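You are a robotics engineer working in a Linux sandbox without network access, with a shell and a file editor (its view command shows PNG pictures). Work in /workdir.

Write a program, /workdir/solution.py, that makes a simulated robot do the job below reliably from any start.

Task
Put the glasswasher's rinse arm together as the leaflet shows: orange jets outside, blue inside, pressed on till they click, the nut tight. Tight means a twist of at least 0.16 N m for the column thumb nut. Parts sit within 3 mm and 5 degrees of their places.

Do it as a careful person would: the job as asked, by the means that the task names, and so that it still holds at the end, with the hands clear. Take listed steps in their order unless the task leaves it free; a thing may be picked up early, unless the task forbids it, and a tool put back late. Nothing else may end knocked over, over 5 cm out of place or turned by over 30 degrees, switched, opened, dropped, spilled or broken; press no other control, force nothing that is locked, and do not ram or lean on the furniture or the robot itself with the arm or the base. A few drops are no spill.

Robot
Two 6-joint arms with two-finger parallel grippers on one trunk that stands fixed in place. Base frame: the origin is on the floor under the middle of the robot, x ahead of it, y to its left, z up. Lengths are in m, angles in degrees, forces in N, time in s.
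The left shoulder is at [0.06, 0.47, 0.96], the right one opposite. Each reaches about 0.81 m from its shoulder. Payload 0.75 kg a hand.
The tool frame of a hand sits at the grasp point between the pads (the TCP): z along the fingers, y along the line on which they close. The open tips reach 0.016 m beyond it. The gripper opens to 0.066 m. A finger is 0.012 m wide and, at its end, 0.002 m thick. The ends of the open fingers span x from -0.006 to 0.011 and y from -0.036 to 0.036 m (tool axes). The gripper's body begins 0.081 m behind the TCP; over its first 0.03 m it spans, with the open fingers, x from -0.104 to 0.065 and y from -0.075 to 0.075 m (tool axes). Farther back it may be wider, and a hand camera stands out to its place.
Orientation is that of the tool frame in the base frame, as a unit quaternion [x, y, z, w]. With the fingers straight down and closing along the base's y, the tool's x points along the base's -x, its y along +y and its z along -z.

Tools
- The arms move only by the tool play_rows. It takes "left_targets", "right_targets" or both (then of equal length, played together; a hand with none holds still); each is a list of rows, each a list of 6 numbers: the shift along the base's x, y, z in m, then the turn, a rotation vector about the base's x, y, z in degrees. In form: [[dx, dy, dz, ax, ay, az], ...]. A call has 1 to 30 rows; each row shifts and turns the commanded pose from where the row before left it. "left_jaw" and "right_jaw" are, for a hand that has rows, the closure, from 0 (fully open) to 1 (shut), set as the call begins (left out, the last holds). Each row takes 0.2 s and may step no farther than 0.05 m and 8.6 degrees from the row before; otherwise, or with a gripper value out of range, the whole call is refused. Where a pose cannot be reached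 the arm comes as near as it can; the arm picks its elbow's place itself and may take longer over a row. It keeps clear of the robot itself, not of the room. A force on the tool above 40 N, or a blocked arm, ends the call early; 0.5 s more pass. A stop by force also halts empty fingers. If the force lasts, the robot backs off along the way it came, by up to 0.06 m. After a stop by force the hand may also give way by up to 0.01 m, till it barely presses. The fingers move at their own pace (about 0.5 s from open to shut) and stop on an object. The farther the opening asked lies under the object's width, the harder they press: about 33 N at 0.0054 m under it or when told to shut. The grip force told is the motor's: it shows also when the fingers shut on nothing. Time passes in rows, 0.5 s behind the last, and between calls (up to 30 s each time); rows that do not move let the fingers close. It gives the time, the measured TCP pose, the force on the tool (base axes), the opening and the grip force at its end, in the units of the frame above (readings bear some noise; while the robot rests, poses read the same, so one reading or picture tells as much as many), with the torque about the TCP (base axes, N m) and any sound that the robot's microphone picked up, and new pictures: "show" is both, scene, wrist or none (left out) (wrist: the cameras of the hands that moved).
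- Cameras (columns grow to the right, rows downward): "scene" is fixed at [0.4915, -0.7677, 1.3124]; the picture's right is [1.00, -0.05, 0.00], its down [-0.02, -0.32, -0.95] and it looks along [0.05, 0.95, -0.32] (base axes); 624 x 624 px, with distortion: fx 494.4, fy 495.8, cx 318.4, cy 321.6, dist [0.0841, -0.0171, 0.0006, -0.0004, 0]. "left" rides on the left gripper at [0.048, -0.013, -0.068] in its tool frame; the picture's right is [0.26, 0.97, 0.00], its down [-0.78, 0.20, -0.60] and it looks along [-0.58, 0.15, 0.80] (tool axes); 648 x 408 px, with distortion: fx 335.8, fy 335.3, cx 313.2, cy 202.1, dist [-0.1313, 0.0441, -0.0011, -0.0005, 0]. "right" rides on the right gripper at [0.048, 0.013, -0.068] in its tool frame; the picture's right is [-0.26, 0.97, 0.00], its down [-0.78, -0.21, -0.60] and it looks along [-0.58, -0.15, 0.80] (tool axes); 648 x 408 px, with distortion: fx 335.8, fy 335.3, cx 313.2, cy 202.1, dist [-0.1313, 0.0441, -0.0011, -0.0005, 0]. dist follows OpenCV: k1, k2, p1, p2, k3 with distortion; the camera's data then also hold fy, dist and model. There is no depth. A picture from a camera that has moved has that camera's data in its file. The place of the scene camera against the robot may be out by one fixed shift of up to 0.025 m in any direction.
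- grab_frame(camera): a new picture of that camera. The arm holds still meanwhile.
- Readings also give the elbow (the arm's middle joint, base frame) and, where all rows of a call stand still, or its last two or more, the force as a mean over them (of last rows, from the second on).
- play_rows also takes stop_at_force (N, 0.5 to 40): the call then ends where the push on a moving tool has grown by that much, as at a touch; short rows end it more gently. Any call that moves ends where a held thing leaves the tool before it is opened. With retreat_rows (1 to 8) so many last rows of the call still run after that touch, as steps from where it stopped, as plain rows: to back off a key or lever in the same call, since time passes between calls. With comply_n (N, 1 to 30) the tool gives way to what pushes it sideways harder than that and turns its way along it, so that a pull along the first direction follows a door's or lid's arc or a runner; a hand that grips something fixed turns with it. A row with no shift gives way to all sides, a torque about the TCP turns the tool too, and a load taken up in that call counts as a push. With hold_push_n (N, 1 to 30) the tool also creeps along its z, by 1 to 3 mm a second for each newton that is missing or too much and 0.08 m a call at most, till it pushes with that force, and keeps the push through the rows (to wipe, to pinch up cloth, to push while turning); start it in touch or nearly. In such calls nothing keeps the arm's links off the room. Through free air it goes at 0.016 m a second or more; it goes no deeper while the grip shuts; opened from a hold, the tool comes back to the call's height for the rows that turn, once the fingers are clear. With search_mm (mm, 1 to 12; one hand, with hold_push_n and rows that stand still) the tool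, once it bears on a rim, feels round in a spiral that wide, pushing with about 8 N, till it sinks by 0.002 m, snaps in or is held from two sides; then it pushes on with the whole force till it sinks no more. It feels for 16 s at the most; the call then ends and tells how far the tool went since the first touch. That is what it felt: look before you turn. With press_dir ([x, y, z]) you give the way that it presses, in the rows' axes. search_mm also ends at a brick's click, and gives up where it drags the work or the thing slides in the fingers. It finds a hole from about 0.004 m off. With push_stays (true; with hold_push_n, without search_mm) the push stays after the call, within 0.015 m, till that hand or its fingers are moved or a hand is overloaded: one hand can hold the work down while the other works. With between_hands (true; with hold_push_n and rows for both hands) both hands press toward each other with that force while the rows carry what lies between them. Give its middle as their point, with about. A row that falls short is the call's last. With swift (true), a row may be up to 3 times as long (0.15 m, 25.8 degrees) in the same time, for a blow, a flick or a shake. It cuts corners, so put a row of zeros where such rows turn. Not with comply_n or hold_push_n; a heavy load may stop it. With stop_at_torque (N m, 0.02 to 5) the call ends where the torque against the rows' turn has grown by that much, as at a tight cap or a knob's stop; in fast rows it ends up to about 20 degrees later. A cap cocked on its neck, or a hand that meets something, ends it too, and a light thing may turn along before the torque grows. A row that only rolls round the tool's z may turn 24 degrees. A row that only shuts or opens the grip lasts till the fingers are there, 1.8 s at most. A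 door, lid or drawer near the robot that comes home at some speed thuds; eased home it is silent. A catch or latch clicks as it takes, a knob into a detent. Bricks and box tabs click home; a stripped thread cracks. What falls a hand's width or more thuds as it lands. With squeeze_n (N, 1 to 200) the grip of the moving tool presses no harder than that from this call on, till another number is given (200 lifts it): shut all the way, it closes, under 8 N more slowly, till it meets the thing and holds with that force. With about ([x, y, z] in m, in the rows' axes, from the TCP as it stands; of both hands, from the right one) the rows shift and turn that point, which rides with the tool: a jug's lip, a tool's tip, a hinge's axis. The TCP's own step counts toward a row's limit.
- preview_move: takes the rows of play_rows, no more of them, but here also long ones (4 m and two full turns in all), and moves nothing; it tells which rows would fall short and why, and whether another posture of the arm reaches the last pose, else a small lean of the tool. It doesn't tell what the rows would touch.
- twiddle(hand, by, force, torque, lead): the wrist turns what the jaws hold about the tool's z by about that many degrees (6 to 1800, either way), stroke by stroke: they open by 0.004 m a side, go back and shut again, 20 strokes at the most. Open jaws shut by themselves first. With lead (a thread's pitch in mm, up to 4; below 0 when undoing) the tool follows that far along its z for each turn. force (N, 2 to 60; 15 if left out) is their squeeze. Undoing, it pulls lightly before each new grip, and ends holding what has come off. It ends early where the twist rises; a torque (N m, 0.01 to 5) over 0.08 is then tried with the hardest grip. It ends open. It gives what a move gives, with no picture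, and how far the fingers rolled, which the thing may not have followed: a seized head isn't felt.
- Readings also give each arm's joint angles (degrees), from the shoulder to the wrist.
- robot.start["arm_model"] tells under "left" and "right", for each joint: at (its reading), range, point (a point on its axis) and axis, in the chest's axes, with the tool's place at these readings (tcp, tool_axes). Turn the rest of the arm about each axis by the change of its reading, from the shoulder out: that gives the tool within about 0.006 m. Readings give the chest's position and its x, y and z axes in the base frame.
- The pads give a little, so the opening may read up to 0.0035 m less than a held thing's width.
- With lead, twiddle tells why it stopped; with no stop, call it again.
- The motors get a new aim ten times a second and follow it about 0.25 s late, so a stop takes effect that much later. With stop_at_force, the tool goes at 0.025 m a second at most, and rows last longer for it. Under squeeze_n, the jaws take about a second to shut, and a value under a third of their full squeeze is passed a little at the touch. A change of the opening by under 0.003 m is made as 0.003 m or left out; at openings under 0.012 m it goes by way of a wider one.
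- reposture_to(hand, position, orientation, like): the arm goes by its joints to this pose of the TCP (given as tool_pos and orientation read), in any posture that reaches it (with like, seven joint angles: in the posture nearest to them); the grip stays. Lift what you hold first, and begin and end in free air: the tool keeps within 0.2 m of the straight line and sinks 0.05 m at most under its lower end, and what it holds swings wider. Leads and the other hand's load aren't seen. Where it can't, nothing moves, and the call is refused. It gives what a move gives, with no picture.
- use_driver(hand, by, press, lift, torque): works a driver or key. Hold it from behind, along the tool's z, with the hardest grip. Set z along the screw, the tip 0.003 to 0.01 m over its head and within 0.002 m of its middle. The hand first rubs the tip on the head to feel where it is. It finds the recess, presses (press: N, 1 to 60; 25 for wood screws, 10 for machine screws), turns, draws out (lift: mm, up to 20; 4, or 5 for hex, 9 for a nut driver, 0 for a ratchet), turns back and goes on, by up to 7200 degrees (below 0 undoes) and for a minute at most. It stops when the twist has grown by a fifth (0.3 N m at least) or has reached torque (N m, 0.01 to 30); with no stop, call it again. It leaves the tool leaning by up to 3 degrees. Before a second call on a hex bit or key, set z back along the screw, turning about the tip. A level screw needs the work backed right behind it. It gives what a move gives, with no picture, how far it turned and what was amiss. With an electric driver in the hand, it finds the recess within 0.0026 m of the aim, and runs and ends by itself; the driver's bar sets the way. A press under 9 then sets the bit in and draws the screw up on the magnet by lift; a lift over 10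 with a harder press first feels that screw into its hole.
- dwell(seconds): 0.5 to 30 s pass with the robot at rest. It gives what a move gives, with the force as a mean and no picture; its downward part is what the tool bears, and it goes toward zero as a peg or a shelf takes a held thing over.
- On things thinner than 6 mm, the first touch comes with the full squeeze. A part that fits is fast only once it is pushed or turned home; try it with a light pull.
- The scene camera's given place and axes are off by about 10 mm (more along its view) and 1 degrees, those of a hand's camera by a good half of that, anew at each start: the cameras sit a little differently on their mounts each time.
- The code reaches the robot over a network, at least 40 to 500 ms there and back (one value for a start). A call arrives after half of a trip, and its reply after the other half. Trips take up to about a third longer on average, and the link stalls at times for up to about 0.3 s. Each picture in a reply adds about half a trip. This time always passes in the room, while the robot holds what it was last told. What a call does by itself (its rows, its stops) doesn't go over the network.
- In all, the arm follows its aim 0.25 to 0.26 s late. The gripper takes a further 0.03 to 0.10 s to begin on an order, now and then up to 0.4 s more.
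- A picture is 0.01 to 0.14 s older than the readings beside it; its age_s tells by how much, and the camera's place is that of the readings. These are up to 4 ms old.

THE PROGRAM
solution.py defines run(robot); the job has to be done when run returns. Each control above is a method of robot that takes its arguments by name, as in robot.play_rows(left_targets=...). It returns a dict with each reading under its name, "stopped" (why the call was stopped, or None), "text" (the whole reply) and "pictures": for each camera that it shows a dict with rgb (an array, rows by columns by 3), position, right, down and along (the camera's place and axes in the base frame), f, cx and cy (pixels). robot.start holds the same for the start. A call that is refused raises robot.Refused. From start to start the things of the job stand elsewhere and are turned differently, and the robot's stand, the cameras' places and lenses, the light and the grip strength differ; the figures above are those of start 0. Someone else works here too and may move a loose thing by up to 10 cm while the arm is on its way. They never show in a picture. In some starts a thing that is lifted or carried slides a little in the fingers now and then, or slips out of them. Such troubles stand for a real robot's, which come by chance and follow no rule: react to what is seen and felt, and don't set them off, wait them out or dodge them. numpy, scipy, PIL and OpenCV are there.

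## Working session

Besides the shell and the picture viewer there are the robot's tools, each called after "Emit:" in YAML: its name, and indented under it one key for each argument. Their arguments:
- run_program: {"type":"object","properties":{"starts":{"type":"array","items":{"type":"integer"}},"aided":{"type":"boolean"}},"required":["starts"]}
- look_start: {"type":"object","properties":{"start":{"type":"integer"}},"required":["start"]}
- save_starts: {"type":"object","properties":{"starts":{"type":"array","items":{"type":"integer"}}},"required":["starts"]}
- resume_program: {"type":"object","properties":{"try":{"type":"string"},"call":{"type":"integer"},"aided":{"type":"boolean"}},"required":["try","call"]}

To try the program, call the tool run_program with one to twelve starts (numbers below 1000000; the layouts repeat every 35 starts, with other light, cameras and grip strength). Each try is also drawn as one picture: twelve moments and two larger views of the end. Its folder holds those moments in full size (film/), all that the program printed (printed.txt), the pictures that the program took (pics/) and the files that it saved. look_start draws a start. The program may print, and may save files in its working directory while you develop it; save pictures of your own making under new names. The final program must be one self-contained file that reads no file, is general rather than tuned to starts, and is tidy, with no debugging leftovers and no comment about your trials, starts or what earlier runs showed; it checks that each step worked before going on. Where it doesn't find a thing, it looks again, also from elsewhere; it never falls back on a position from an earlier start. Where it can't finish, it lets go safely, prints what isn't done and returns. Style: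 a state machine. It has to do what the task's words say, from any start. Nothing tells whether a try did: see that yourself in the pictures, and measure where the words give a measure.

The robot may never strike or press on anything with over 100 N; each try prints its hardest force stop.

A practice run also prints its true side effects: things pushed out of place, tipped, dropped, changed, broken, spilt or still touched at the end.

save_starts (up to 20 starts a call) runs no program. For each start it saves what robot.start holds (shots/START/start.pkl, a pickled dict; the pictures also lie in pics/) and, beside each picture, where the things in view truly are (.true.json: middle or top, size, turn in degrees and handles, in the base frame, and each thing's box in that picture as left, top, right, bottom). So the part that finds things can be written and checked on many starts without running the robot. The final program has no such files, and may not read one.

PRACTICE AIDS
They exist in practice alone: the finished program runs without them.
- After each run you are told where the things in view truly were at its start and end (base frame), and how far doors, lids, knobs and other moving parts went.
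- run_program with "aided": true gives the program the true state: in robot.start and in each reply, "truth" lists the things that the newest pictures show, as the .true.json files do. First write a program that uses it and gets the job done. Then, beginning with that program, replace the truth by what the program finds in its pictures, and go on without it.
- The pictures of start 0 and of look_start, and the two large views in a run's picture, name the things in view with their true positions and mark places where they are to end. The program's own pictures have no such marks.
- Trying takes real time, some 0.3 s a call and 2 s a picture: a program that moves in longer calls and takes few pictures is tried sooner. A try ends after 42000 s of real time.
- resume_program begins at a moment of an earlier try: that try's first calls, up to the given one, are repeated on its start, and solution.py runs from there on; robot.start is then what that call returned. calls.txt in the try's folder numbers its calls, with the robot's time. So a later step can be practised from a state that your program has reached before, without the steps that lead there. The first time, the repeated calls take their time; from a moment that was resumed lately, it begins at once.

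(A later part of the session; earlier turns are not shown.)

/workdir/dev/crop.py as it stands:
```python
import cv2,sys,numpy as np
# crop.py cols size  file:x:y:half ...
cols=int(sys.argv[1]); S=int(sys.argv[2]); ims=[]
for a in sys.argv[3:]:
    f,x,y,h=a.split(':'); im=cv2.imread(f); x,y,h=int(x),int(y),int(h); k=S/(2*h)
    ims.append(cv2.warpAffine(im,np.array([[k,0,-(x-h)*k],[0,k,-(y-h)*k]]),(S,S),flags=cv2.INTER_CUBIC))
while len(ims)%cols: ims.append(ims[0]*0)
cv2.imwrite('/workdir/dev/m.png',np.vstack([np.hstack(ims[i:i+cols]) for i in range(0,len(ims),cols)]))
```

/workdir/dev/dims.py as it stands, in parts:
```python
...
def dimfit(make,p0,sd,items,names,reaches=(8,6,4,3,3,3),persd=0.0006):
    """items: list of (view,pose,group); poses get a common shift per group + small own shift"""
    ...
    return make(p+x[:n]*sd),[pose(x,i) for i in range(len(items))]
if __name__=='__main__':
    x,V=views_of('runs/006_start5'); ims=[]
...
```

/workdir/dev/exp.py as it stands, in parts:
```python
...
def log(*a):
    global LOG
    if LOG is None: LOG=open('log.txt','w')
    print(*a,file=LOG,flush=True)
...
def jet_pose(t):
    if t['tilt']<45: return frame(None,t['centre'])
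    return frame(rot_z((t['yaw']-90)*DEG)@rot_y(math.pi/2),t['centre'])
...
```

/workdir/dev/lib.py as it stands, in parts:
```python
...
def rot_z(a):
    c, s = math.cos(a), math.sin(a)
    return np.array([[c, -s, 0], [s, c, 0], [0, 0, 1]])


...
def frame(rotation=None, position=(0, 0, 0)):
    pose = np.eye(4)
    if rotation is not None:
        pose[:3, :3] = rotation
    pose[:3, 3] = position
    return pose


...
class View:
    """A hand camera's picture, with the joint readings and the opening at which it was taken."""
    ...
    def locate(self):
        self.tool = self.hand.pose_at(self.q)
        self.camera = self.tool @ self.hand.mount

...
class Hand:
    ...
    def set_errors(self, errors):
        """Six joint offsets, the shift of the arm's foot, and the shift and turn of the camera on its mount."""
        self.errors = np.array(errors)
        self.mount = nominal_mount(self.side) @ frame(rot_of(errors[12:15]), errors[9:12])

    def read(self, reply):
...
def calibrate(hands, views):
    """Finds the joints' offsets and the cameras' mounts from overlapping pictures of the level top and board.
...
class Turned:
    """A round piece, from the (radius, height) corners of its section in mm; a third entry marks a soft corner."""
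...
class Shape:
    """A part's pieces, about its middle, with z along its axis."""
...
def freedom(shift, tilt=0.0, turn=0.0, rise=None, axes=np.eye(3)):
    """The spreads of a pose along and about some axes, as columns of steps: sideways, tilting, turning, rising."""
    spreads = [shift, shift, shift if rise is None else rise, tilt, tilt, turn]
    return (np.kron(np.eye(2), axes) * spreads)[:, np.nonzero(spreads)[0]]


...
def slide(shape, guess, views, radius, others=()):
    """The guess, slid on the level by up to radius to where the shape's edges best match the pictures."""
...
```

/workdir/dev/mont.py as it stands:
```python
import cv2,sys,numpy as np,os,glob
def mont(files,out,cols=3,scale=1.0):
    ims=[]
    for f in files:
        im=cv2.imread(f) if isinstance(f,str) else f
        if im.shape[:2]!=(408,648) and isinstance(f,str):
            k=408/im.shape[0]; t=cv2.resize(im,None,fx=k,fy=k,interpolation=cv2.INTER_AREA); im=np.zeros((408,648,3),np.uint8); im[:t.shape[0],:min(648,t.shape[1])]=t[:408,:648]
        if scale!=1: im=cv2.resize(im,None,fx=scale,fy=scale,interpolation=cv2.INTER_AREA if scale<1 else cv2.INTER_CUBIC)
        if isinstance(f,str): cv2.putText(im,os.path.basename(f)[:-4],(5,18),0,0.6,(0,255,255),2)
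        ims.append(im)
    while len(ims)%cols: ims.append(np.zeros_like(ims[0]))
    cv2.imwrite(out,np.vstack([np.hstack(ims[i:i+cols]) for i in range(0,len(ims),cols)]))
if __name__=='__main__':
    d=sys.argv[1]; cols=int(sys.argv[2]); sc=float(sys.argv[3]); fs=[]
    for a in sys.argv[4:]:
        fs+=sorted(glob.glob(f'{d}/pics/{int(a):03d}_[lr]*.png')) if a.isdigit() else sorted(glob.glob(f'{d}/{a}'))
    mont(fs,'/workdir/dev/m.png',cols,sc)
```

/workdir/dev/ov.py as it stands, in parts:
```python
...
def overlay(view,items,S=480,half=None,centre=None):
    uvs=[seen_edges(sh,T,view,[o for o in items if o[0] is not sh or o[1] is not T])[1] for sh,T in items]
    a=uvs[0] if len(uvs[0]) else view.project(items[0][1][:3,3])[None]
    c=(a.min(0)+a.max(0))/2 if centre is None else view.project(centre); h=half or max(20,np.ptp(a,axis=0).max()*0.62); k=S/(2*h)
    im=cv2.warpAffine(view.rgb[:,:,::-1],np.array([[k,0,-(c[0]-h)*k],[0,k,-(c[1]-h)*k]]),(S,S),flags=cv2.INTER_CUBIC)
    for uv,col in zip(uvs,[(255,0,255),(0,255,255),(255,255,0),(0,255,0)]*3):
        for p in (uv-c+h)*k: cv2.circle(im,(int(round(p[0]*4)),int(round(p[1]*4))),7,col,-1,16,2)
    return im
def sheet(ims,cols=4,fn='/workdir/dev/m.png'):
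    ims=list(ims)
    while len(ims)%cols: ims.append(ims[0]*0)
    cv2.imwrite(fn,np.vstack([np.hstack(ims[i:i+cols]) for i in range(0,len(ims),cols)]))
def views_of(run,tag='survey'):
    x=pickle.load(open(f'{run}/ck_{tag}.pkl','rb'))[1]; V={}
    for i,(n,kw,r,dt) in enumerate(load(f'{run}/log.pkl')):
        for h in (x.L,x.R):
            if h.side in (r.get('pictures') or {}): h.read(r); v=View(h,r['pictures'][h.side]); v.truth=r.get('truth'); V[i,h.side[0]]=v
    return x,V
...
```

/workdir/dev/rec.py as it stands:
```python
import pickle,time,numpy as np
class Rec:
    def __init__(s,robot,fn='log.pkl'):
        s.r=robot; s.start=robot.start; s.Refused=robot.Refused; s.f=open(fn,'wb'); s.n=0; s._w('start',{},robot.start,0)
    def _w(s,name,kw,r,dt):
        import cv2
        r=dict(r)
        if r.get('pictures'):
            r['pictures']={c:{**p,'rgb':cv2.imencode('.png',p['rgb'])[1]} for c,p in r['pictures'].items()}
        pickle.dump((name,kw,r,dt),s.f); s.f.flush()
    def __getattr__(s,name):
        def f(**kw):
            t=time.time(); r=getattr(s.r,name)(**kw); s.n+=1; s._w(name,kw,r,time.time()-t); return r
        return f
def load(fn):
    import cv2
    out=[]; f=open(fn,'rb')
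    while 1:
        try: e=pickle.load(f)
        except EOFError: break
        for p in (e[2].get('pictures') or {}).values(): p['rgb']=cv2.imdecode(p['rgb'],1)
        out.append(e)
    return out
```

```bash
cd /workdir && for s in 71 8 47 15 54; do echo == $s; cat runs/017_start$s/log.txt; done; cat runs/017_start35/calls.txt | tail -5 | cut -c1-300; python -c "
import sys; sys.path.insert(0,'dev')
from rec import load
L=load('runs/017_start35/log.pkl')
print(L[3][2]['truth'])
print(L[10][2]['text'])
"; cat runs/017_start35/printed.txt | head -60
```

```text
== 71
9 31.7 l [299.2 472.5 1154.7] e [-0.8 2.5 4.7 0.2 -0.9 -0.2] F [8 0 9] w 66.1 0  
cmd-q [-0.41 -0.72 0.47 0.17 -0.54 -0.75]
10 32.8 l [299.1 471.5 1152.5] e [-0.9 1.5 2.5 0.2 -0.8 -0.1] F [8 1 9] w 66.1 0  
     TEXT []
cmd-q [-0.08 -0.60 -0.08 0.07 -0.17 -0.32]
11 34.5 l [331.5 497.9 1177.1] e [1.5 -2.1 -2.9 -0.1 0.4 0.3] F [-7 -1 -9] w 66.1 0  
cmd-q [0.39 -0.13 -0.93 -0.26 0.09 0.43]
12 36.4 l [269.4 440.1 1122.7] e [-0.6 0.1 2.7 -0.3 -0.5 0.1] F [7 -1 7] w 66.1 0  
cmd-q [-0.34 -0.73 0.30 0.42 -0.45 -0.39]
== 8
9 28.7 l [297.1 469.9 1151.1] e [-2.9 -0.1 1.1 0.2 -0.4 0.0] F [7 0 7] w 65.9 0  
cmd-q [0.32 -1.00 0.01 -0.01 -0.29 0.21]
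10 29.7 l [296.7 470.5 1151.5] e [-3.3 0.5 1.5 0.2 -0.5 0.0] F [7 -1 5] w 65.9 0  
     TEXT []
cmd-q [0.19 -0.89 -0.01 -0.02 -0.29 0.04]
11 31.3 l [329.0 499.3 1180.3] e [-1.0 -0.7 0.3 0.1 -0.2 0.1] F [-6 -2 -7] w 65.9 0  
cmd-q [0.41 0.02 -0.86 -0.38 0.19 0.33]
12 33.0 l [269.1 440.9 1121.6] e [-0.9 0.9 1.6 -0.1 -0.5 0.2] F [6 0 6] w 65.9 0  
cmd-q [-0.13 -0.77 0.07 0.06 -0.20 -0.09]
== 47
9 32.1 l [296.6 472.0 1153.1] e [-3.4 2.0 3.1 0.3 -0.6 0.1] F [7 -2 7] w 66.0 0  
cmd-q [-0.11 -0.45 -0.08 -0.04 -0.41 -0.10]
10 33.3 l [296.8 472.0 1153.0] e [-3.2 2.0 3.0 0.3 -0.7 -0.0] F [4 -0 5] w 66.0 0  
     TEXT []
cmd-q [-0.12 -0.43 -0.12 -0.03 -0.29 -0.17]
11 35.1 l [331.5 499.1 1179.4] e [1.5 -0.9 -0.6 -0.2 0.2 -0.2] F [-6 -2 -10] w 66.0 0  
cmd-q [0.11 -0.13 -0.70 -0.12 0.01 0.06]
12 37.0 l [269.5 440.4 1121.5] e [-0.5 0.4 1.5 -0.0 -0.3 0.2] F [6 -0 6] w 66.0 0  
cmd-q [-0.20 -0.81 0.15 0.13 -0.41 -0.14]
== 15
9 30.0 l [297.0 470.4 1153.3] e [-3.0 0.4 3.3 0.1 -0.4 -0.0] F [6 -1 9] w 65.9 0  
cmd-q [0.15 -0.91 0.43 0.08 -0.78 0.13]
10 31.1 l [297.5 470.6 1152.5] e [-2.5 0.6 2.5 0.1 -0.9 0.0] F [6 -0 8] w 65.9 0  
     TEXT []
cmd-q [0.08 -0.63 0.01 0.09 -0.15 0.11]
11 32.6 l [330.2 500.1 1178.8] e [0.2 0.1 -1.2 0.2 0.1 -0.2] F [-6 -1 -10] w 65.9 0  
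cmd-q [0.30 -0.12 -0.73 -0.49 -0.02 0.04]
12 34.5 l [268.7 440.3 1121.6] e [-1.3 0.3 1.6 -0.2 -0.5 -0.0] F [5 -0 7] w 65.9 0  
cmd-q [-0.13 -0.68 0.16 0.14 -0.44 -0.35]
== 54
9 27.4 l [296.7 470.2 1152.1] e [-3.3 0.2 2.1 0.0 -0.4 -0.0] F [7 -0 8] w 66.0 0  
cmd-q [0.18 -0.65 0.14 0.16 -0.59 0.14]
10 28.3 l [297.0 470.3 1151.6] e [-3.0 0.3 1.6 0.0 -0.5 -0.1] F [6 -1 7] w 66.0 0  
     TEXT []
cmd-q [0.16 -0.62 0.01 0.16 -0.41 0.02]
11 29.8 l [330.3 499.2 1178.3] e [0.3 -0.8 -1.7 -0.0 0.2 -0.2] F [-6 -1 -9] w 66.0 0  
cmd-q [0.37 0.05 -0.92 -0.23 0.08 0.18]
12 31.5 l [269.3 443.0 1120.7] e [-0.7 3.0 0.7 0.1 -0.5 0.2] F [6 -0 7] w 66.0 0  
cmd-q [-0.60 -0.52 -0.17 0.02 -0.17 -0.62]
8 24.4 s play_rows
9 28.0 s play_rows
10 28.9 s reposture_to
11 30.4 s play_rows
12 32.2 s play_rows
[{'name': 'rinse column', 'centre': [0.453, 0.128, 0.96], 'size': [0.128, 0.128, 0.097], 'yaw': -112.0, 'tilt': 0, 'foot_top_z': [0.912, 1.009]}, {'name': 'bearing ring', 'centre': [0.511, 0.366, 0.918], 'size': [0.034, 0.034, 0.012], 'yaw': 12.0, 'tilt': 0, 'foot_top_z': [0.912, 0.924]}, {'name': 'rinse arm', 'centre': [0.611, 0.361, 0.927], 'size': [0.292, 0.042, 0.027], 'yaw': -87.0, 'tilt': 1, 'foot_top_z': [0.912, 0.942]}, {'name': 'rinse jet', 'centre': [0.516, -0.19, 0.908], 'size': [0.016, 0.016, 0.02], 'yaw': 16.0, 'tilt': 90, 'foot_top_z': [0.9, 0.916]}, {'name': 'rinse jet', 'centre': [0.461, 0.279, 0.92], 'size': [0.016, 0.016, 0.02], 'yaw': 124.0, 'tilt': 90, 'foot_top_z': [0.912, 0.928]}, {'name': 'rinse jet', 'centre': [0.455, -0.12, 0.92], 'size': [0.016, 0.016, 0.02], 'yaw': -22.0, 'tilt': 90, 'foot_top_z': [0.912, 0.928]}, {'name': 'rinse jet', 'centre': [0.404, 0.337, 0.92], 'size': [0.016, 0.016, 0.02], 'yaw': 66.0, 'tilt': 90, 'foot_top_z': [0.912, 0.928]}, {'name': 'column thumb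 nut', 'centre': [0.471, -0.076, 0.919], 'size': [0.03, 0.03, 0.015], 'yaw': 46.0, 'tilt': 0, 'foot_top_z': [0.912, 0.927]}, {'name': 'rinse parts board', 'centre': [0.52, 0.14, 0.909], 'size': [0.58, 0.255, 0.019], 'yaw': -90.0, 'tilt': 0, 'foot_top_z': [0.9, 0.919]}, {'name': 'cup of grounds', 'centre': [0.72, 0.33, 0.933], 'size': [0.06, 0.057, 0.065], 'yaw': -90.0, 'tilt': 0, 'foot_top_z': [0.9, 0.965]}, {'name': 'roasted bean jar', 'centre': [0.76, 0.2, 0.95], 'size': [0.08, 0.08, 0.1], 'yaw': -90.0, 'tilt': 0, 'foot_top_z': [0.9, 1.0]}, {'name': 'bench brush', 'centre': [0.6, 0.52, 0.907], 'size': [0.17, 0.032, 0.014], 'yaw': -82.0, 'tilt': 0, 'foot_top_z': [0.9, 0.914]}, {'name': 'teal t-shirt', 'centre': [0.448, 0.584, 0.932], 'corners': [[0.347, 0.635, 0.904], [0.496, 0.467, 0.908], [0.547, 0.55, 0.902], [0.377, 0.684, 0.904]], 'top_z': 1.011, 'own_corners': [[0.369, 0.579, 0.901], [0.441, 0.589, 0.901], [0.498, 0.486, 0.901], [0.393, 0.661, 0.901]], 'lies_open': 0.2, 'neck': [0.532, 0.562, 0.905]}]
clock: 28.9
left_tool_pos: [0.2971, 0.4716, 1.1532]
left_orientation: [0.002, 0.995, 0.002, 0.095]
left_force: [6.9, 0.3, 5.9]
left_moment: [-0.09, 0.2, -0.04]
left_gripper_width: 0.066
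left_gripper_force: 0.0
left_joint angles: [-0.2, -27.3, 0.0, 98.7, -0.2, 97.8, -0.5]
left_elbow: [-0.025, 0.4702, 1.2541]
right_tool_pos: [0.3607, -0.2999, 1.0687]
right_orientation: [-0.159, 0.975, 0.112, -0.105]
right_force: [9.4, 3.9, 2.0]
right_moment: [-0.15, 0.1, 0.04]
right_gripper_width: 0.066
right_gripper_force: 0.0
right_joint angles: [20.9, 2.7, 0.0, 86.9, 15.2, 99.6, 3.7]
right_elbow: [0.1291, -0.4442, 1.257]
chest position: [0.0001, 0.0, 0.96]
chest axes: [[1.0, 0.0, 0.0], [0.0, 1.0, 0.0], [0.0, 0.0, 1.0]]
```

```bash
cd /workdir && ls shots | head -50 | tr '\n' ' '; ls shots/0 shots/0/pics; python -c "
import json
d=json.load(open('shots/0/pics/000_scene.true.json')) if __import__('os').path.exists('shots/0/pics/000_scene.true.json') else None
print(json.dumps(d)[:5000])
"
```

```text
0 1 10 11 12 13 14 15 16 17 18 19 2 20 21 22 23 24 25 26 27 28 29 3 30 31 32 33 34 35 36 37 38 39 4 5 6 7 8 9 shots/0:
pics
start.pkl

shots/0/pics:
000_left.json
000_left.png
000_left.true.json
000_right.json
000_right.png
000_right.true.json
000_scene.json
000_scene.png
000_scene.true.json
{"time_s": 0.0, "things": [{"name": "rinse column", "centre": [0.453, 0.128, 0.96], "size": [0.128, 0.128, 0.097], "yaw": -112.0, "tilt": 0, "foot_top_z": [0.912, 1.009], "box": [237, 318, 305, 379]}, {"name": "bearing ring", "centre": [0.511, 0.366, 0.918], "size": [0.034, 0.034, 0.012], "yaw": 12.0, "tilt": 0, "foot_top_z": [0.912, 0.924], "box": [292, 318, 306, 327]}, {"name": "rinse arm", "centre": [0.611, 0.361, 0.927], "size": [0.292, 0.042, 0.027], "yaw": -87.0, "tilt": 1, "foot_top_z": [0.912, 0.942], "box": [330, 298, 357, 347]}, {"name": "thrust collar", "centre": [0.386, -0.012, 0.913], "size": [0.026, 0.026, 0.01], "yaw": -166.0, "tilt": 47, "foot_top_z": [0.898, 0.927], "box":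 [220, 393, 234, 409]}, {"name": "rinse jet", "centre": [0.516, -0.19, 0.908], "size": [0.016, 0.016, 0.02], "yaw": 16.0, "tilt": 90, "foot_top_z": [0.9, 0.916], "box": [301, 459, 318, 475]}, {"name": "rinse jet", "centre": [0.461, 0.279, 0.92], "size": [0.016, 0.016, 0.02], "yaw": 124.0, "tilt": 90, "foot_top_z": [0.912, 0.928], "box": [274, 330, 283, 339]}, {"name": "rinse jet", "centre": [0.455, -0.12, 0.92], "size": [0.016, 0.016, 0.02], "yaw": -22.0, "tilt": 90, "foot_top_z": [0.912, 0.928], "box": [258, 425, 273, 437]}, {"name": "rinse jet", "centre": [0.404, 0.337, 0.92], "size": [0.016, 0.016, 0.02], "yaw": 66.0, "tilt": 90, "foot_top_z": [0.912, 0.928], "box": [248, 322, 258, 330]}, {"name": "column thumb nut", "centre": [0.471, -0.076, 0.919], "size": [0.03, 0.03, 0.015], "yaw": 46.0, "tilt": 0, "foot_top_z": [0.912, 0.927], "box": [267, 407, 288, 423]}, {"name": "rinse parts board", "centre": [0.52, 0.14, 0.909], "size": [0.58, 0.255, 0.019], "yaw": -90.0, "tilt": 0, "foot_top_z": [0.9, 0.919], "box": [220, 316, 400, 456]}]}
```

View /workdir/start0/pics/000_scene.png

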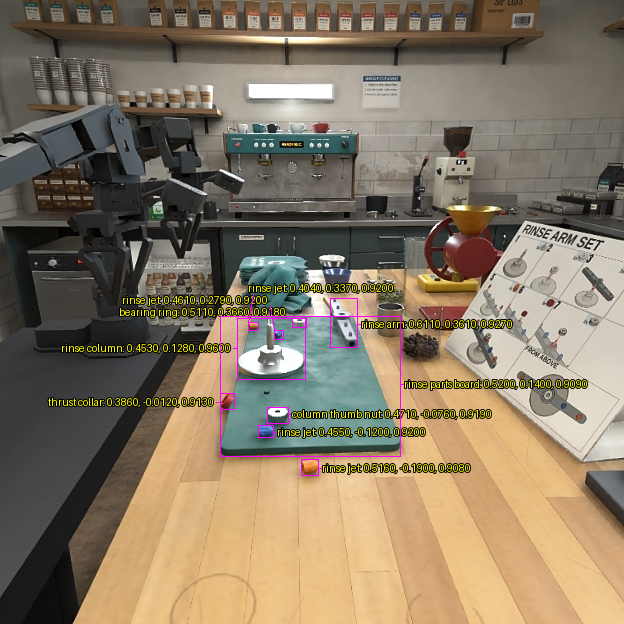

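```bash
cd /workdir && python dev/mont.py runs/017_start35 4 0.75 1 2 4 5 7 8 10 11
```

```text
(no output)
```

View /workdir/dev/m.png

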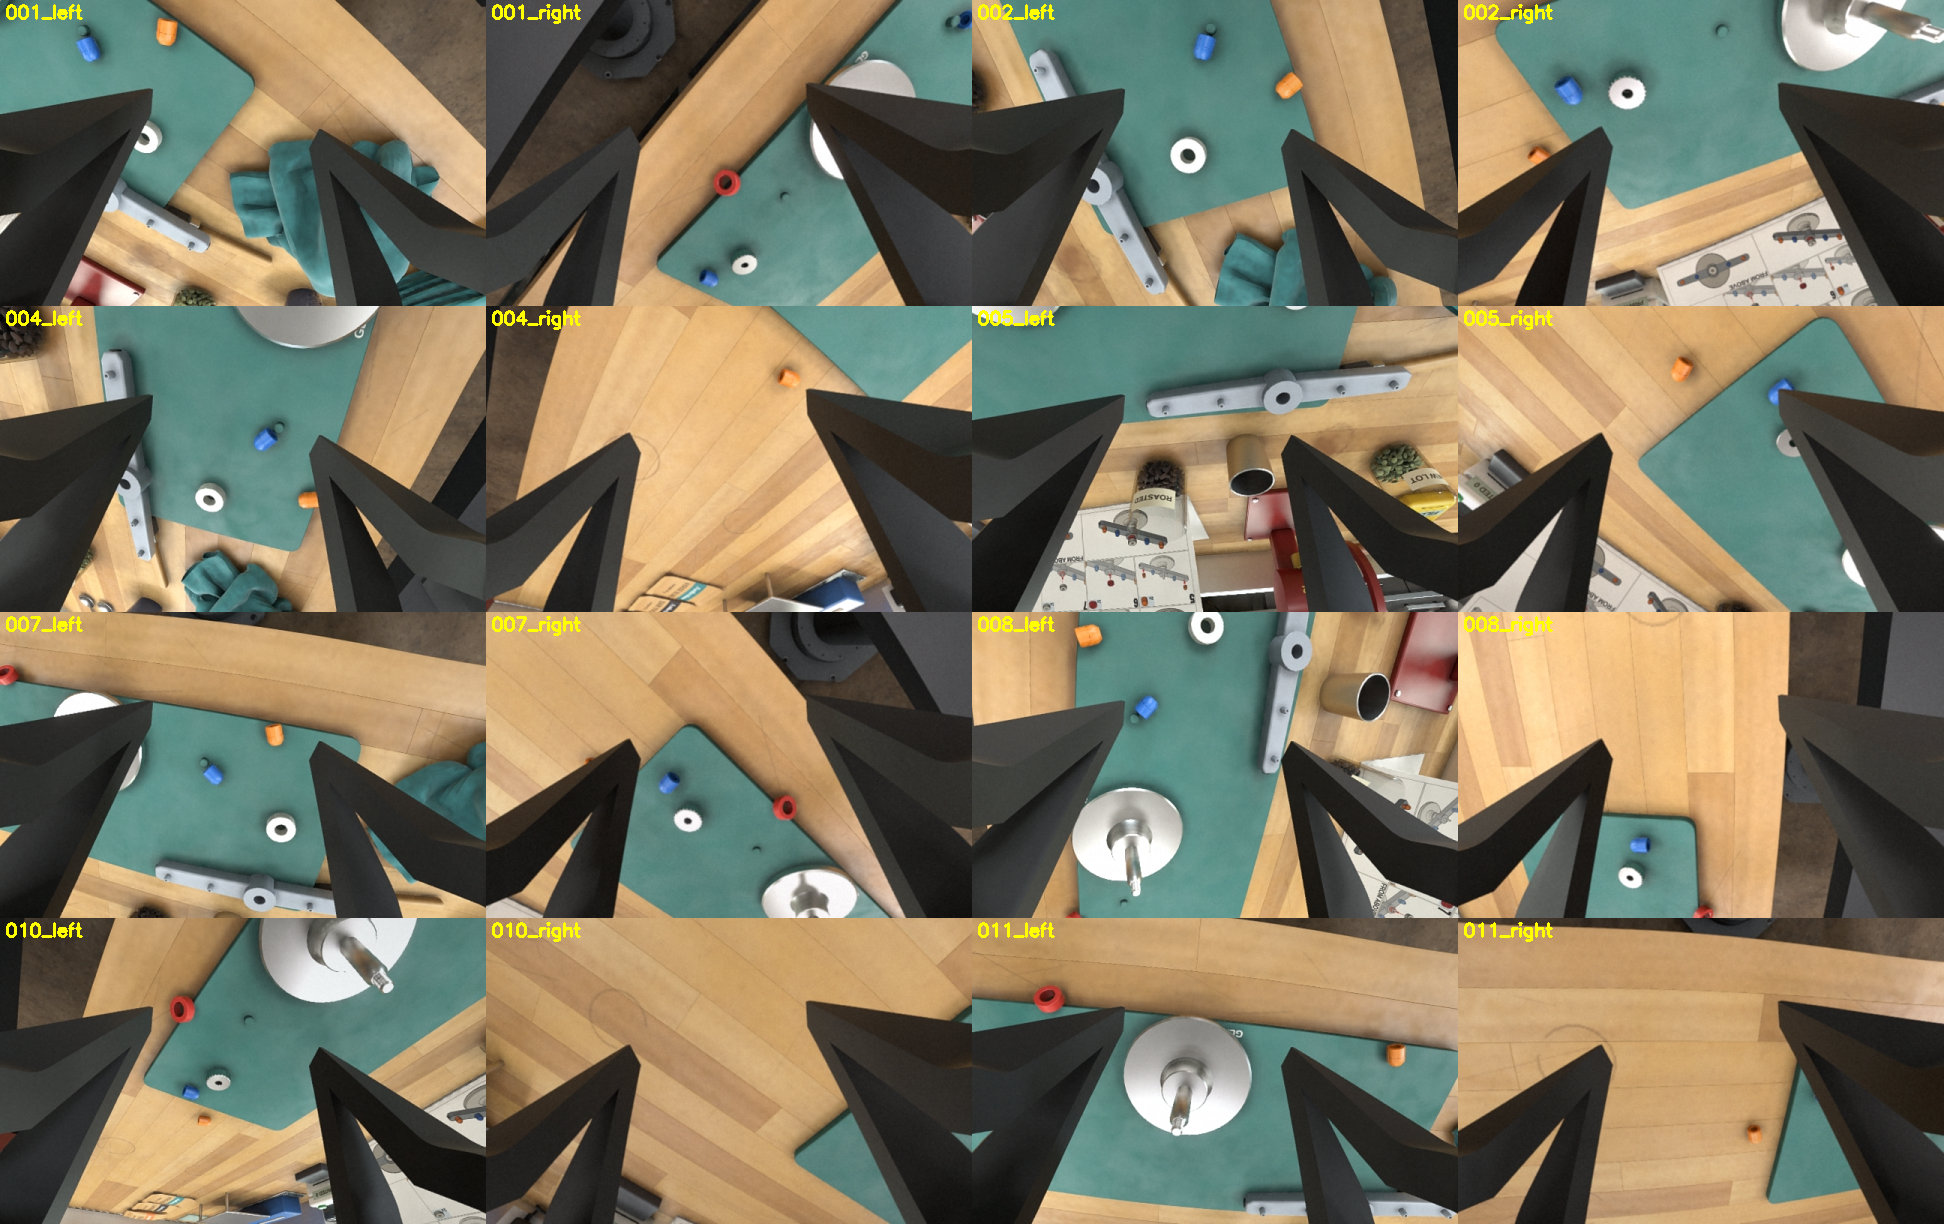

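```bash
cd /workdir
mkdir -p data && cat > dev/ds.py <<'E'
"""datasets: calibrated surveys"""
from ov import *
class R: pass
def raw(run,n=8):
    L=load(f'{run}/log.pkl'); r=R(); r.start=L[0][2]; rig=Rig(r); H=list(rig.hands.values()); V=[]
    for name,kw,rep,dt in L[1:]:
        if len(V)>=2*n: break
        if rep.get('pictures') and len(rep['pictures'])>=2:
            for h in H: h.read(rep); v=View(h,rep['pictures'][h.side]); v.truth=rep.get('truth'); V.append(v)
    return rig,H,V,L
def survey(s):
    d=pickle.load(open(f'/workdir/data/s{s}.pkl','rb')); rig,H,V,L=raw(d['run'])
    for h,e in zip(H,d['errors']): h.set_errors(e)
    for v in V: v.locate()
    return rig,H,V,L
def starts(): return sorted(int(f.split('/s')[-1][:-4]) for f in glob.glob('/workdir/data/s*.pkl'))
def truth_of(V):
    T={}
    for v in V:
        for t in v.truth or []:
            J=T.setdefault(t['name'],[])
            if 'centre' in t: J[:]=[j for j in J if np.linalg.norm(np.subtract(j['centre'],t['centre']))>0.012]+[t]
    return T
if __name__=='__main__':
    for run in sys.argv[1:]:
        s=int(run.split('start')[-1])
        if os.path.exists(f'/workdir/data/s{s}.pkl'): continue
        try:
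            if load(f'{run}/log.pkl')[0][2]['clock']>0: continue
            rig,H,V,L=raw(run)
            if len(V)<16: continue
            t=time.time(); o=calibrate(H,V); print(run,o,round(time.time()-t,1),flush=True)
            pickle.dump(dict(run=os.path.abspath(run),errors=[h.errors for h in H]),open(f'/workdir/data/s{s}.pkl','wb'))
        except Exception as e: print(run,'ERR',e)
E
cd /workdir && (python dev/ds.py runs/017_start{15,21,27,32,35,47} runs/014_* runs/006_start5 &  python dev/ds.py runs/017_start{54,61,64,69,71,8} runs/012_start{11,46} runs/011_* ; wait); ls data
```

```text
runs/017_start15 (1.1174023249191647, 1628) 13.0
runs/017_start54 (1.1487704194259445, 1104) 13.4
runs/017_start61 (1.173367095035243, 1438) 10.9
runs/017_start21 (1.096645730161055, 1474) 13.0
runs/017_start64 (1.1854523648445452, 1424) 13.6
runs/017_start27 (1.0494269986395743, 1077) 13.7
runs/017_start69 (1.2703096537248861, 958) 15.2
runs/017_start32 (1.2187609483310298, 847) 14.2
runs/017_start71 (1.1763406444244695, 1024) 13.5
runs/017_start35 (1.2728703476098837, 1073) 12.9
runs/017_start8 (1.8808074282106544, 711) 12.9
runs/017_start47 (1.046682941572433, 2133) 14.6
runs/012_start11 (1.4291746158087035, 840) 13.8
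runs/014_start108 (1.3191703008139821, 755) 14.5
runs/012_start46 (1.1293389753203074, 1515) 14.3
runs/014_start143 (1.2812444085572454, 1129) 13.4
runs/014_start178 (1.0455970026879924, 1354) 12.3
runs/011_start3 (0.956776029110005, 2477) 13.4
runs/011_start38 (1.113359789977807, 969) 13.3
runs/014_start3 (0.9447941262199677, 2451) 13.5
runs/011_start73 (1.3721406696516871, 718) 14.5
runs/014_start73 (1.4239520092582332, 707) 14.9
runs/006_start5 (1.184306556073102, 989) 14.1
s108.pkl
s11.pkl
s143.pkl
s15.pkl
s178.pkl
s21.pkl
s27.pkl
s3.pkl
s32.pkl
s35.pkl
s38.pkl
s46.pkl
s47.pkl
s5.pkl
s54.pkl
s61.pkl
s64.pkl
s69.pkl
s71.pkl
s73.pkl
s8.pkl
```

```bash
cd /workdir && grep -E "fit|CK|snap" runs/014_start3/log.txt | cut -c1-130 | head -40; ls runs/014_start3/pics | grep png | tr '\n' ' '; python dev/mont.py runs/014_start3 3 1.0 'pics/01[3-9]_l*.png' 'pics/02[0-4]_l*.png'
```

```text
CK survey call 8 clock 23.1
     fit arm [557.6 161.0 910.7] [0.0 0.0 57.3] 0.77 332 [0.2 0.2 0.3 0.0 0.0 0.1]
     fit jet [435.0 348.8 920.4] [3.9 57.2 0.0] 0.73 43 [0.2 0.8 0.9 0.0 0.0 1.4]
     fit jet [435.0 350.0 920.1] [3.3 57.2 0.0] 0.62 36 [0.1 1.5 0.4 0.0 0.0 1.2]
     fit held [435.7 350.0 920.0] [3.0 57.2 1.1] 0.56 21 [0.2 1.8 0.3 1.1 1.1 0.9]
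     fit held [435.0 379.5 1059.1] [3.3 57.2 1.1] 0.48 22 [0.2 1.8 0.3 1.3 1.1 1.0]
     fit held2 [435.2 380.0 1058.9] [3.4 57.2 -0.4] 0.39 21 [0.3 0.9 0.3 0.1 0.1 0.1]
     fit arm [557.7 160.8 910.8] [0.0 0.0 57.3] 0.71 109 [0.3 0.4 0.6 0.0 0.0 0.2]
23 66.6 l [537.4 293.9 947.0] e [-0.0 0.9 4.5 0.2 0.1 -0.1] F [3 -2 14] w 14.6 33  {'heard': 'snap'}
000_left.png 000_right.png 000_scene.png 001_left.png 001_right.png 002_left.png 002_right.png 004_left.png 004_right.png 005_left.png 005_right.png 007_left.png 007_right.png 008_left.png 008_right.png 010_left.png 010_right.png 011_left.png 011_right.png 013_left.png 015_left.png 016_left.png 019_left.png 021_left.png 022_left.png 026_left.png 027_left.png 032_left.png 033_left.png 034_left.png 035_left.png 037_left.png 038_left.png 039_left.png 040_left.png 042_left.png 043_left.png 044_left.png 045_left.png 
```

View /workdir/dev/m.png

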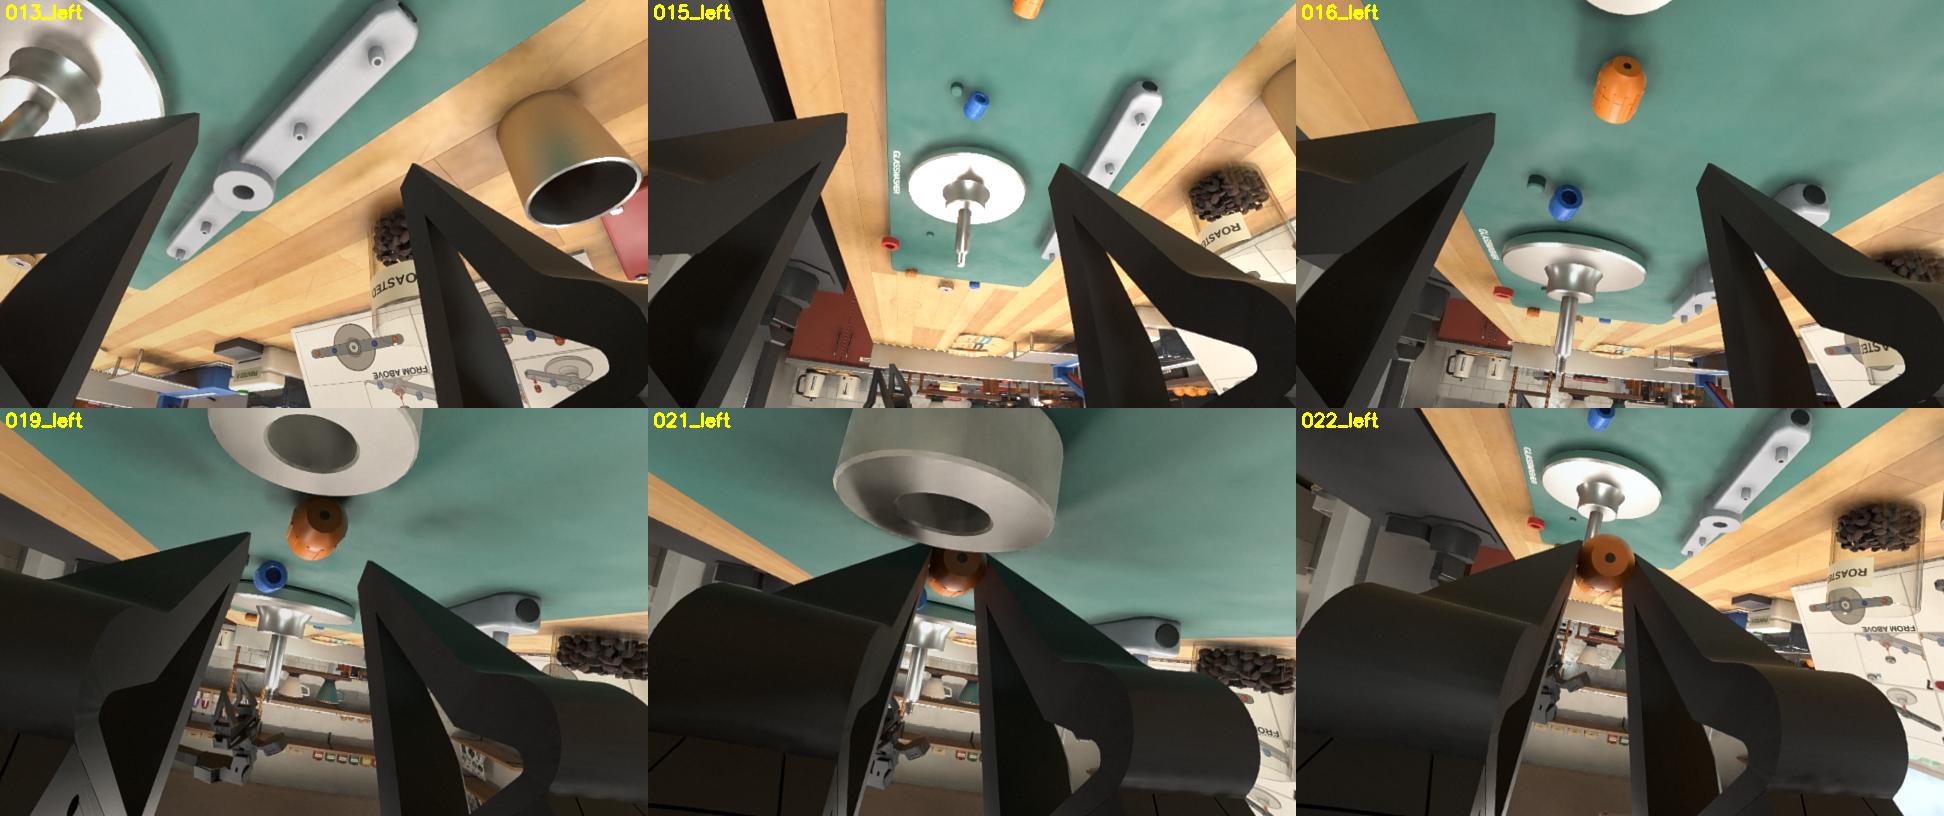

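```bash
cd /workdir && P=runs/014_start3/pics; python dev/crop.py 4 480 $P/016_left.png:325:90:45 $P/016_left.png:270:202:30 $P/019_left.png:318:120:45 $P/022_left.png:310:155:45 $P/013_left.png:375:50:60 $P/013_left.png:262:165:70 $P/026_left.png:320:150:110 $P/027_left.png:320:150:110
```

```text
(no output)
```

View /workdir/dev/m.png

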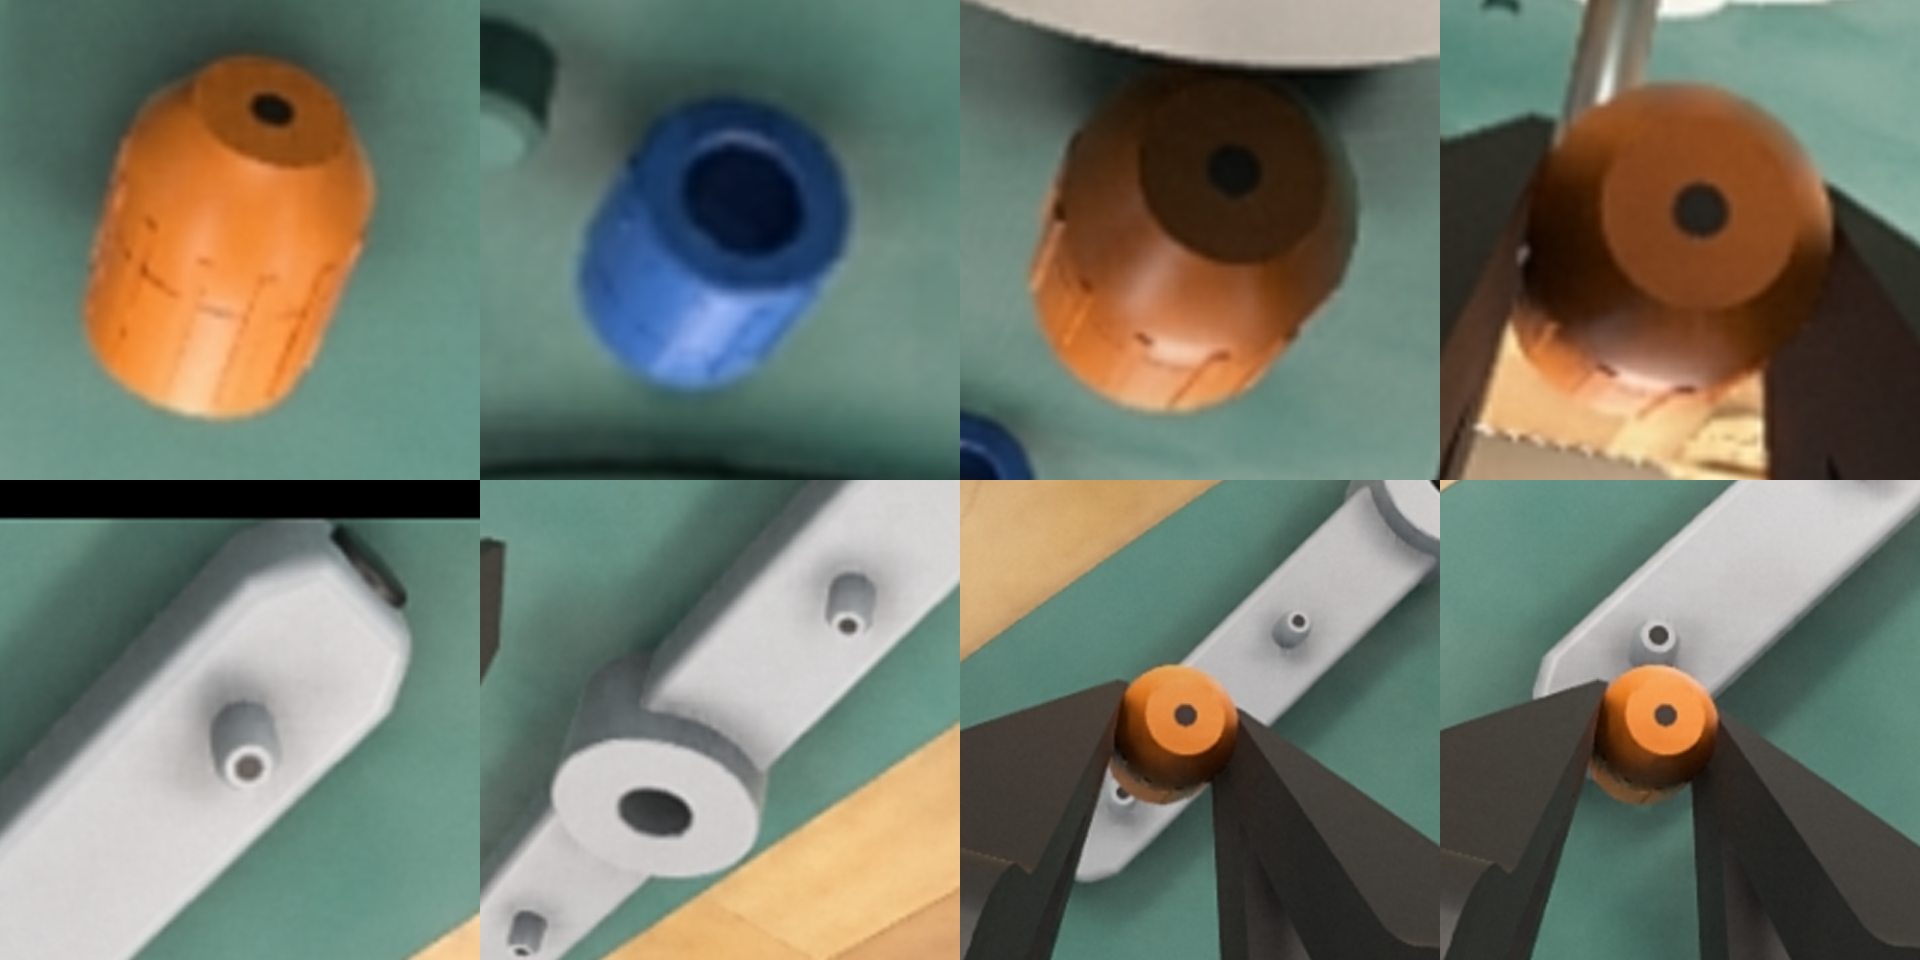

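```bash
cd /workdir && cat > dev/dims2.py <<'E'
from dims import *
from ds import survey
s='soft'
class Bar2(Bar):
    def __init__(q,L,we,Lc,w,low,top,c):
        o=lambda c:[(-L+c,-we+.4*c),(-Lc+.4*c,-w+c),(Lc-.4*c,-w+c),(L-c,-we+.4*c),(L-c,we-.4*c),(Lc-.4*c,w-c),(-Lc+.4*c,w-c),(-L+c,we-.4*c)]
        Bar.__init__(q,o(0),low,top-c); q.top=Bar(o(c),top-c-1,top)
    def contains(q,p): return Bar.contains(q,p)|q.top.contains(p)
    def edges(q,eye): return Bar.edges(q,eye)+q.top.edges(eye)[8:]
def allviews(st,run):
    rig,H,V,L=survey(st); out={}
    for i,(n,kw,r,dt) in enumerate(load(f'{run}/log.pkl')):
        for h in H:
            if h.side in (r.get('pictures') or {}): h.read(r); v=View(h,r['pictures'][h.side]); v.truth=r.get('truth') or []; out[i,h.side[0]]=v
    return out
if __name__=='__main__':
  ims=[]; A=[]; J=[]; g=0
  for st in (3,108,143,178):
    V=allviews(st,f'runs/014_start{st}')
    for k,v in V.items():
        if k[0]<9: continue
        for t in v.truth:
            if t['name']=='rinse arm' and np.linalg.norm(v.eye-t['centre'])<0.26 and k[0]<20:
                T=frame(rot_z(t['yaw']*DEG),[*t['centre'][:2],0.9115]); f=Fit(ARM,slide(ARM,T,[v],0.008),freedom(.003,rise=.002,turn=.02),[v],reaches=(6,4,3))
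                if f.score>0.5 and f.count>80: A.append((v,f.pose,len(A)))
            if t['name']=='rinse jet' and np.linalg.norm(v.eye-t['centre'])<0.13 and v.opening>0.02:
                T=jet_pose(t); f=Fit(JET,slide(JET,T,[v],0.008),freedom(.003,rise=.002,turn=.05),[v],reaches=(6,4,3))
                if f.score>0.45 and f.count>35: J.append((v,f.pose,len(J)))
  print(len(A),len(J)); A=A[::2][:10]; J=J[::2][:16]
  sh,P_=dimfit(lambda p:Shape(Turned([(0,0),(p[0],0,s),(p[0],-10),(p[1],-10),(p[2],p[3],s),(p[4],10),(p[5],10),(p[5],9.5,s),(0,9.5)])),[4.2,7.9,7.8,5,4.8,1.3],[.3,.2,.3,1,.5,.3],'bore r0 r1 zc rtip ror',J,) if 0 else dimfit(lambda p:Shape(Turned([(0,0),(p[0],0,s),(p[0],-10),(p[1],-10),(p[2],p[3],s),(p[4],10),(p[5],10),(p[5],9.5,s),(0,9.5)])),[4.2,7.9,7.8,5,4.8,1.3],[.3,.2,.3,1,.5,.3],J,'bore r0 r1 zc rtip ror',reaches=(5,4,3,3,3))
  for k in range(0,len(J),len(J)//4)[:4]: ims.append(overlay(J[k][0],[(sh,P_[k])]))
  sh,P_=dimfit(lambda p:Shape(Turned([(7.5,0,s),(21,0),(21,p[0]),(p[1],p[0])]),Bar2(*p[2:9]),*(Turned([(0,p[7]),(p[9],p[7]),(p[9],p[10]-1.7,s),(p[11],p[10]),(p[12],p[10]),(p[12],p[10]-.5,s),(0,p[10]-.5)],k*0.001) for k in (-p[13],-p[14],p[14],p[13]))),
        [27,7.5,145,7,137,14.5,1,18,1.6,3.85,27,2.6,1.5,125,65],[.3,.3,1,2,2,1,1,.3,.5,.3,.5,.4,.3,1,2],A,'H bore L we Lc w low top c rs zs rtip rhole xo xi',reaches=(5,4,3,3,3))
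  for k in range(0,len(A),len(A)//4)[:4]: ims.append(overlay(A[k][0],[(sh,P_[k])],half=110))
  sheet(ims,4)
E
python dev/dims2.py | grep -v pose
```

```text
11 12
bore=4.20(0.30), r0=7.88(0.12), r1=8.31(0.12), zc=5.21(0.45), rtip=4.95(0.07), ror=1.36(0.05)
H=26.51(0.22), bore=7.42(0.13), L=145.57(0.46), we=7.76(0.50), Lc=136.55(0.72), w=13.57(0.10), low=1.61(0.68), top=18.14(0.22), c=0.42(0.12), rs=3.90(0.08), zs=27.70(0.23), rtip=1.49(0.06), rhole=1.46(0.06), xo=125.13(0.33), xi=64.88(0.22)
```

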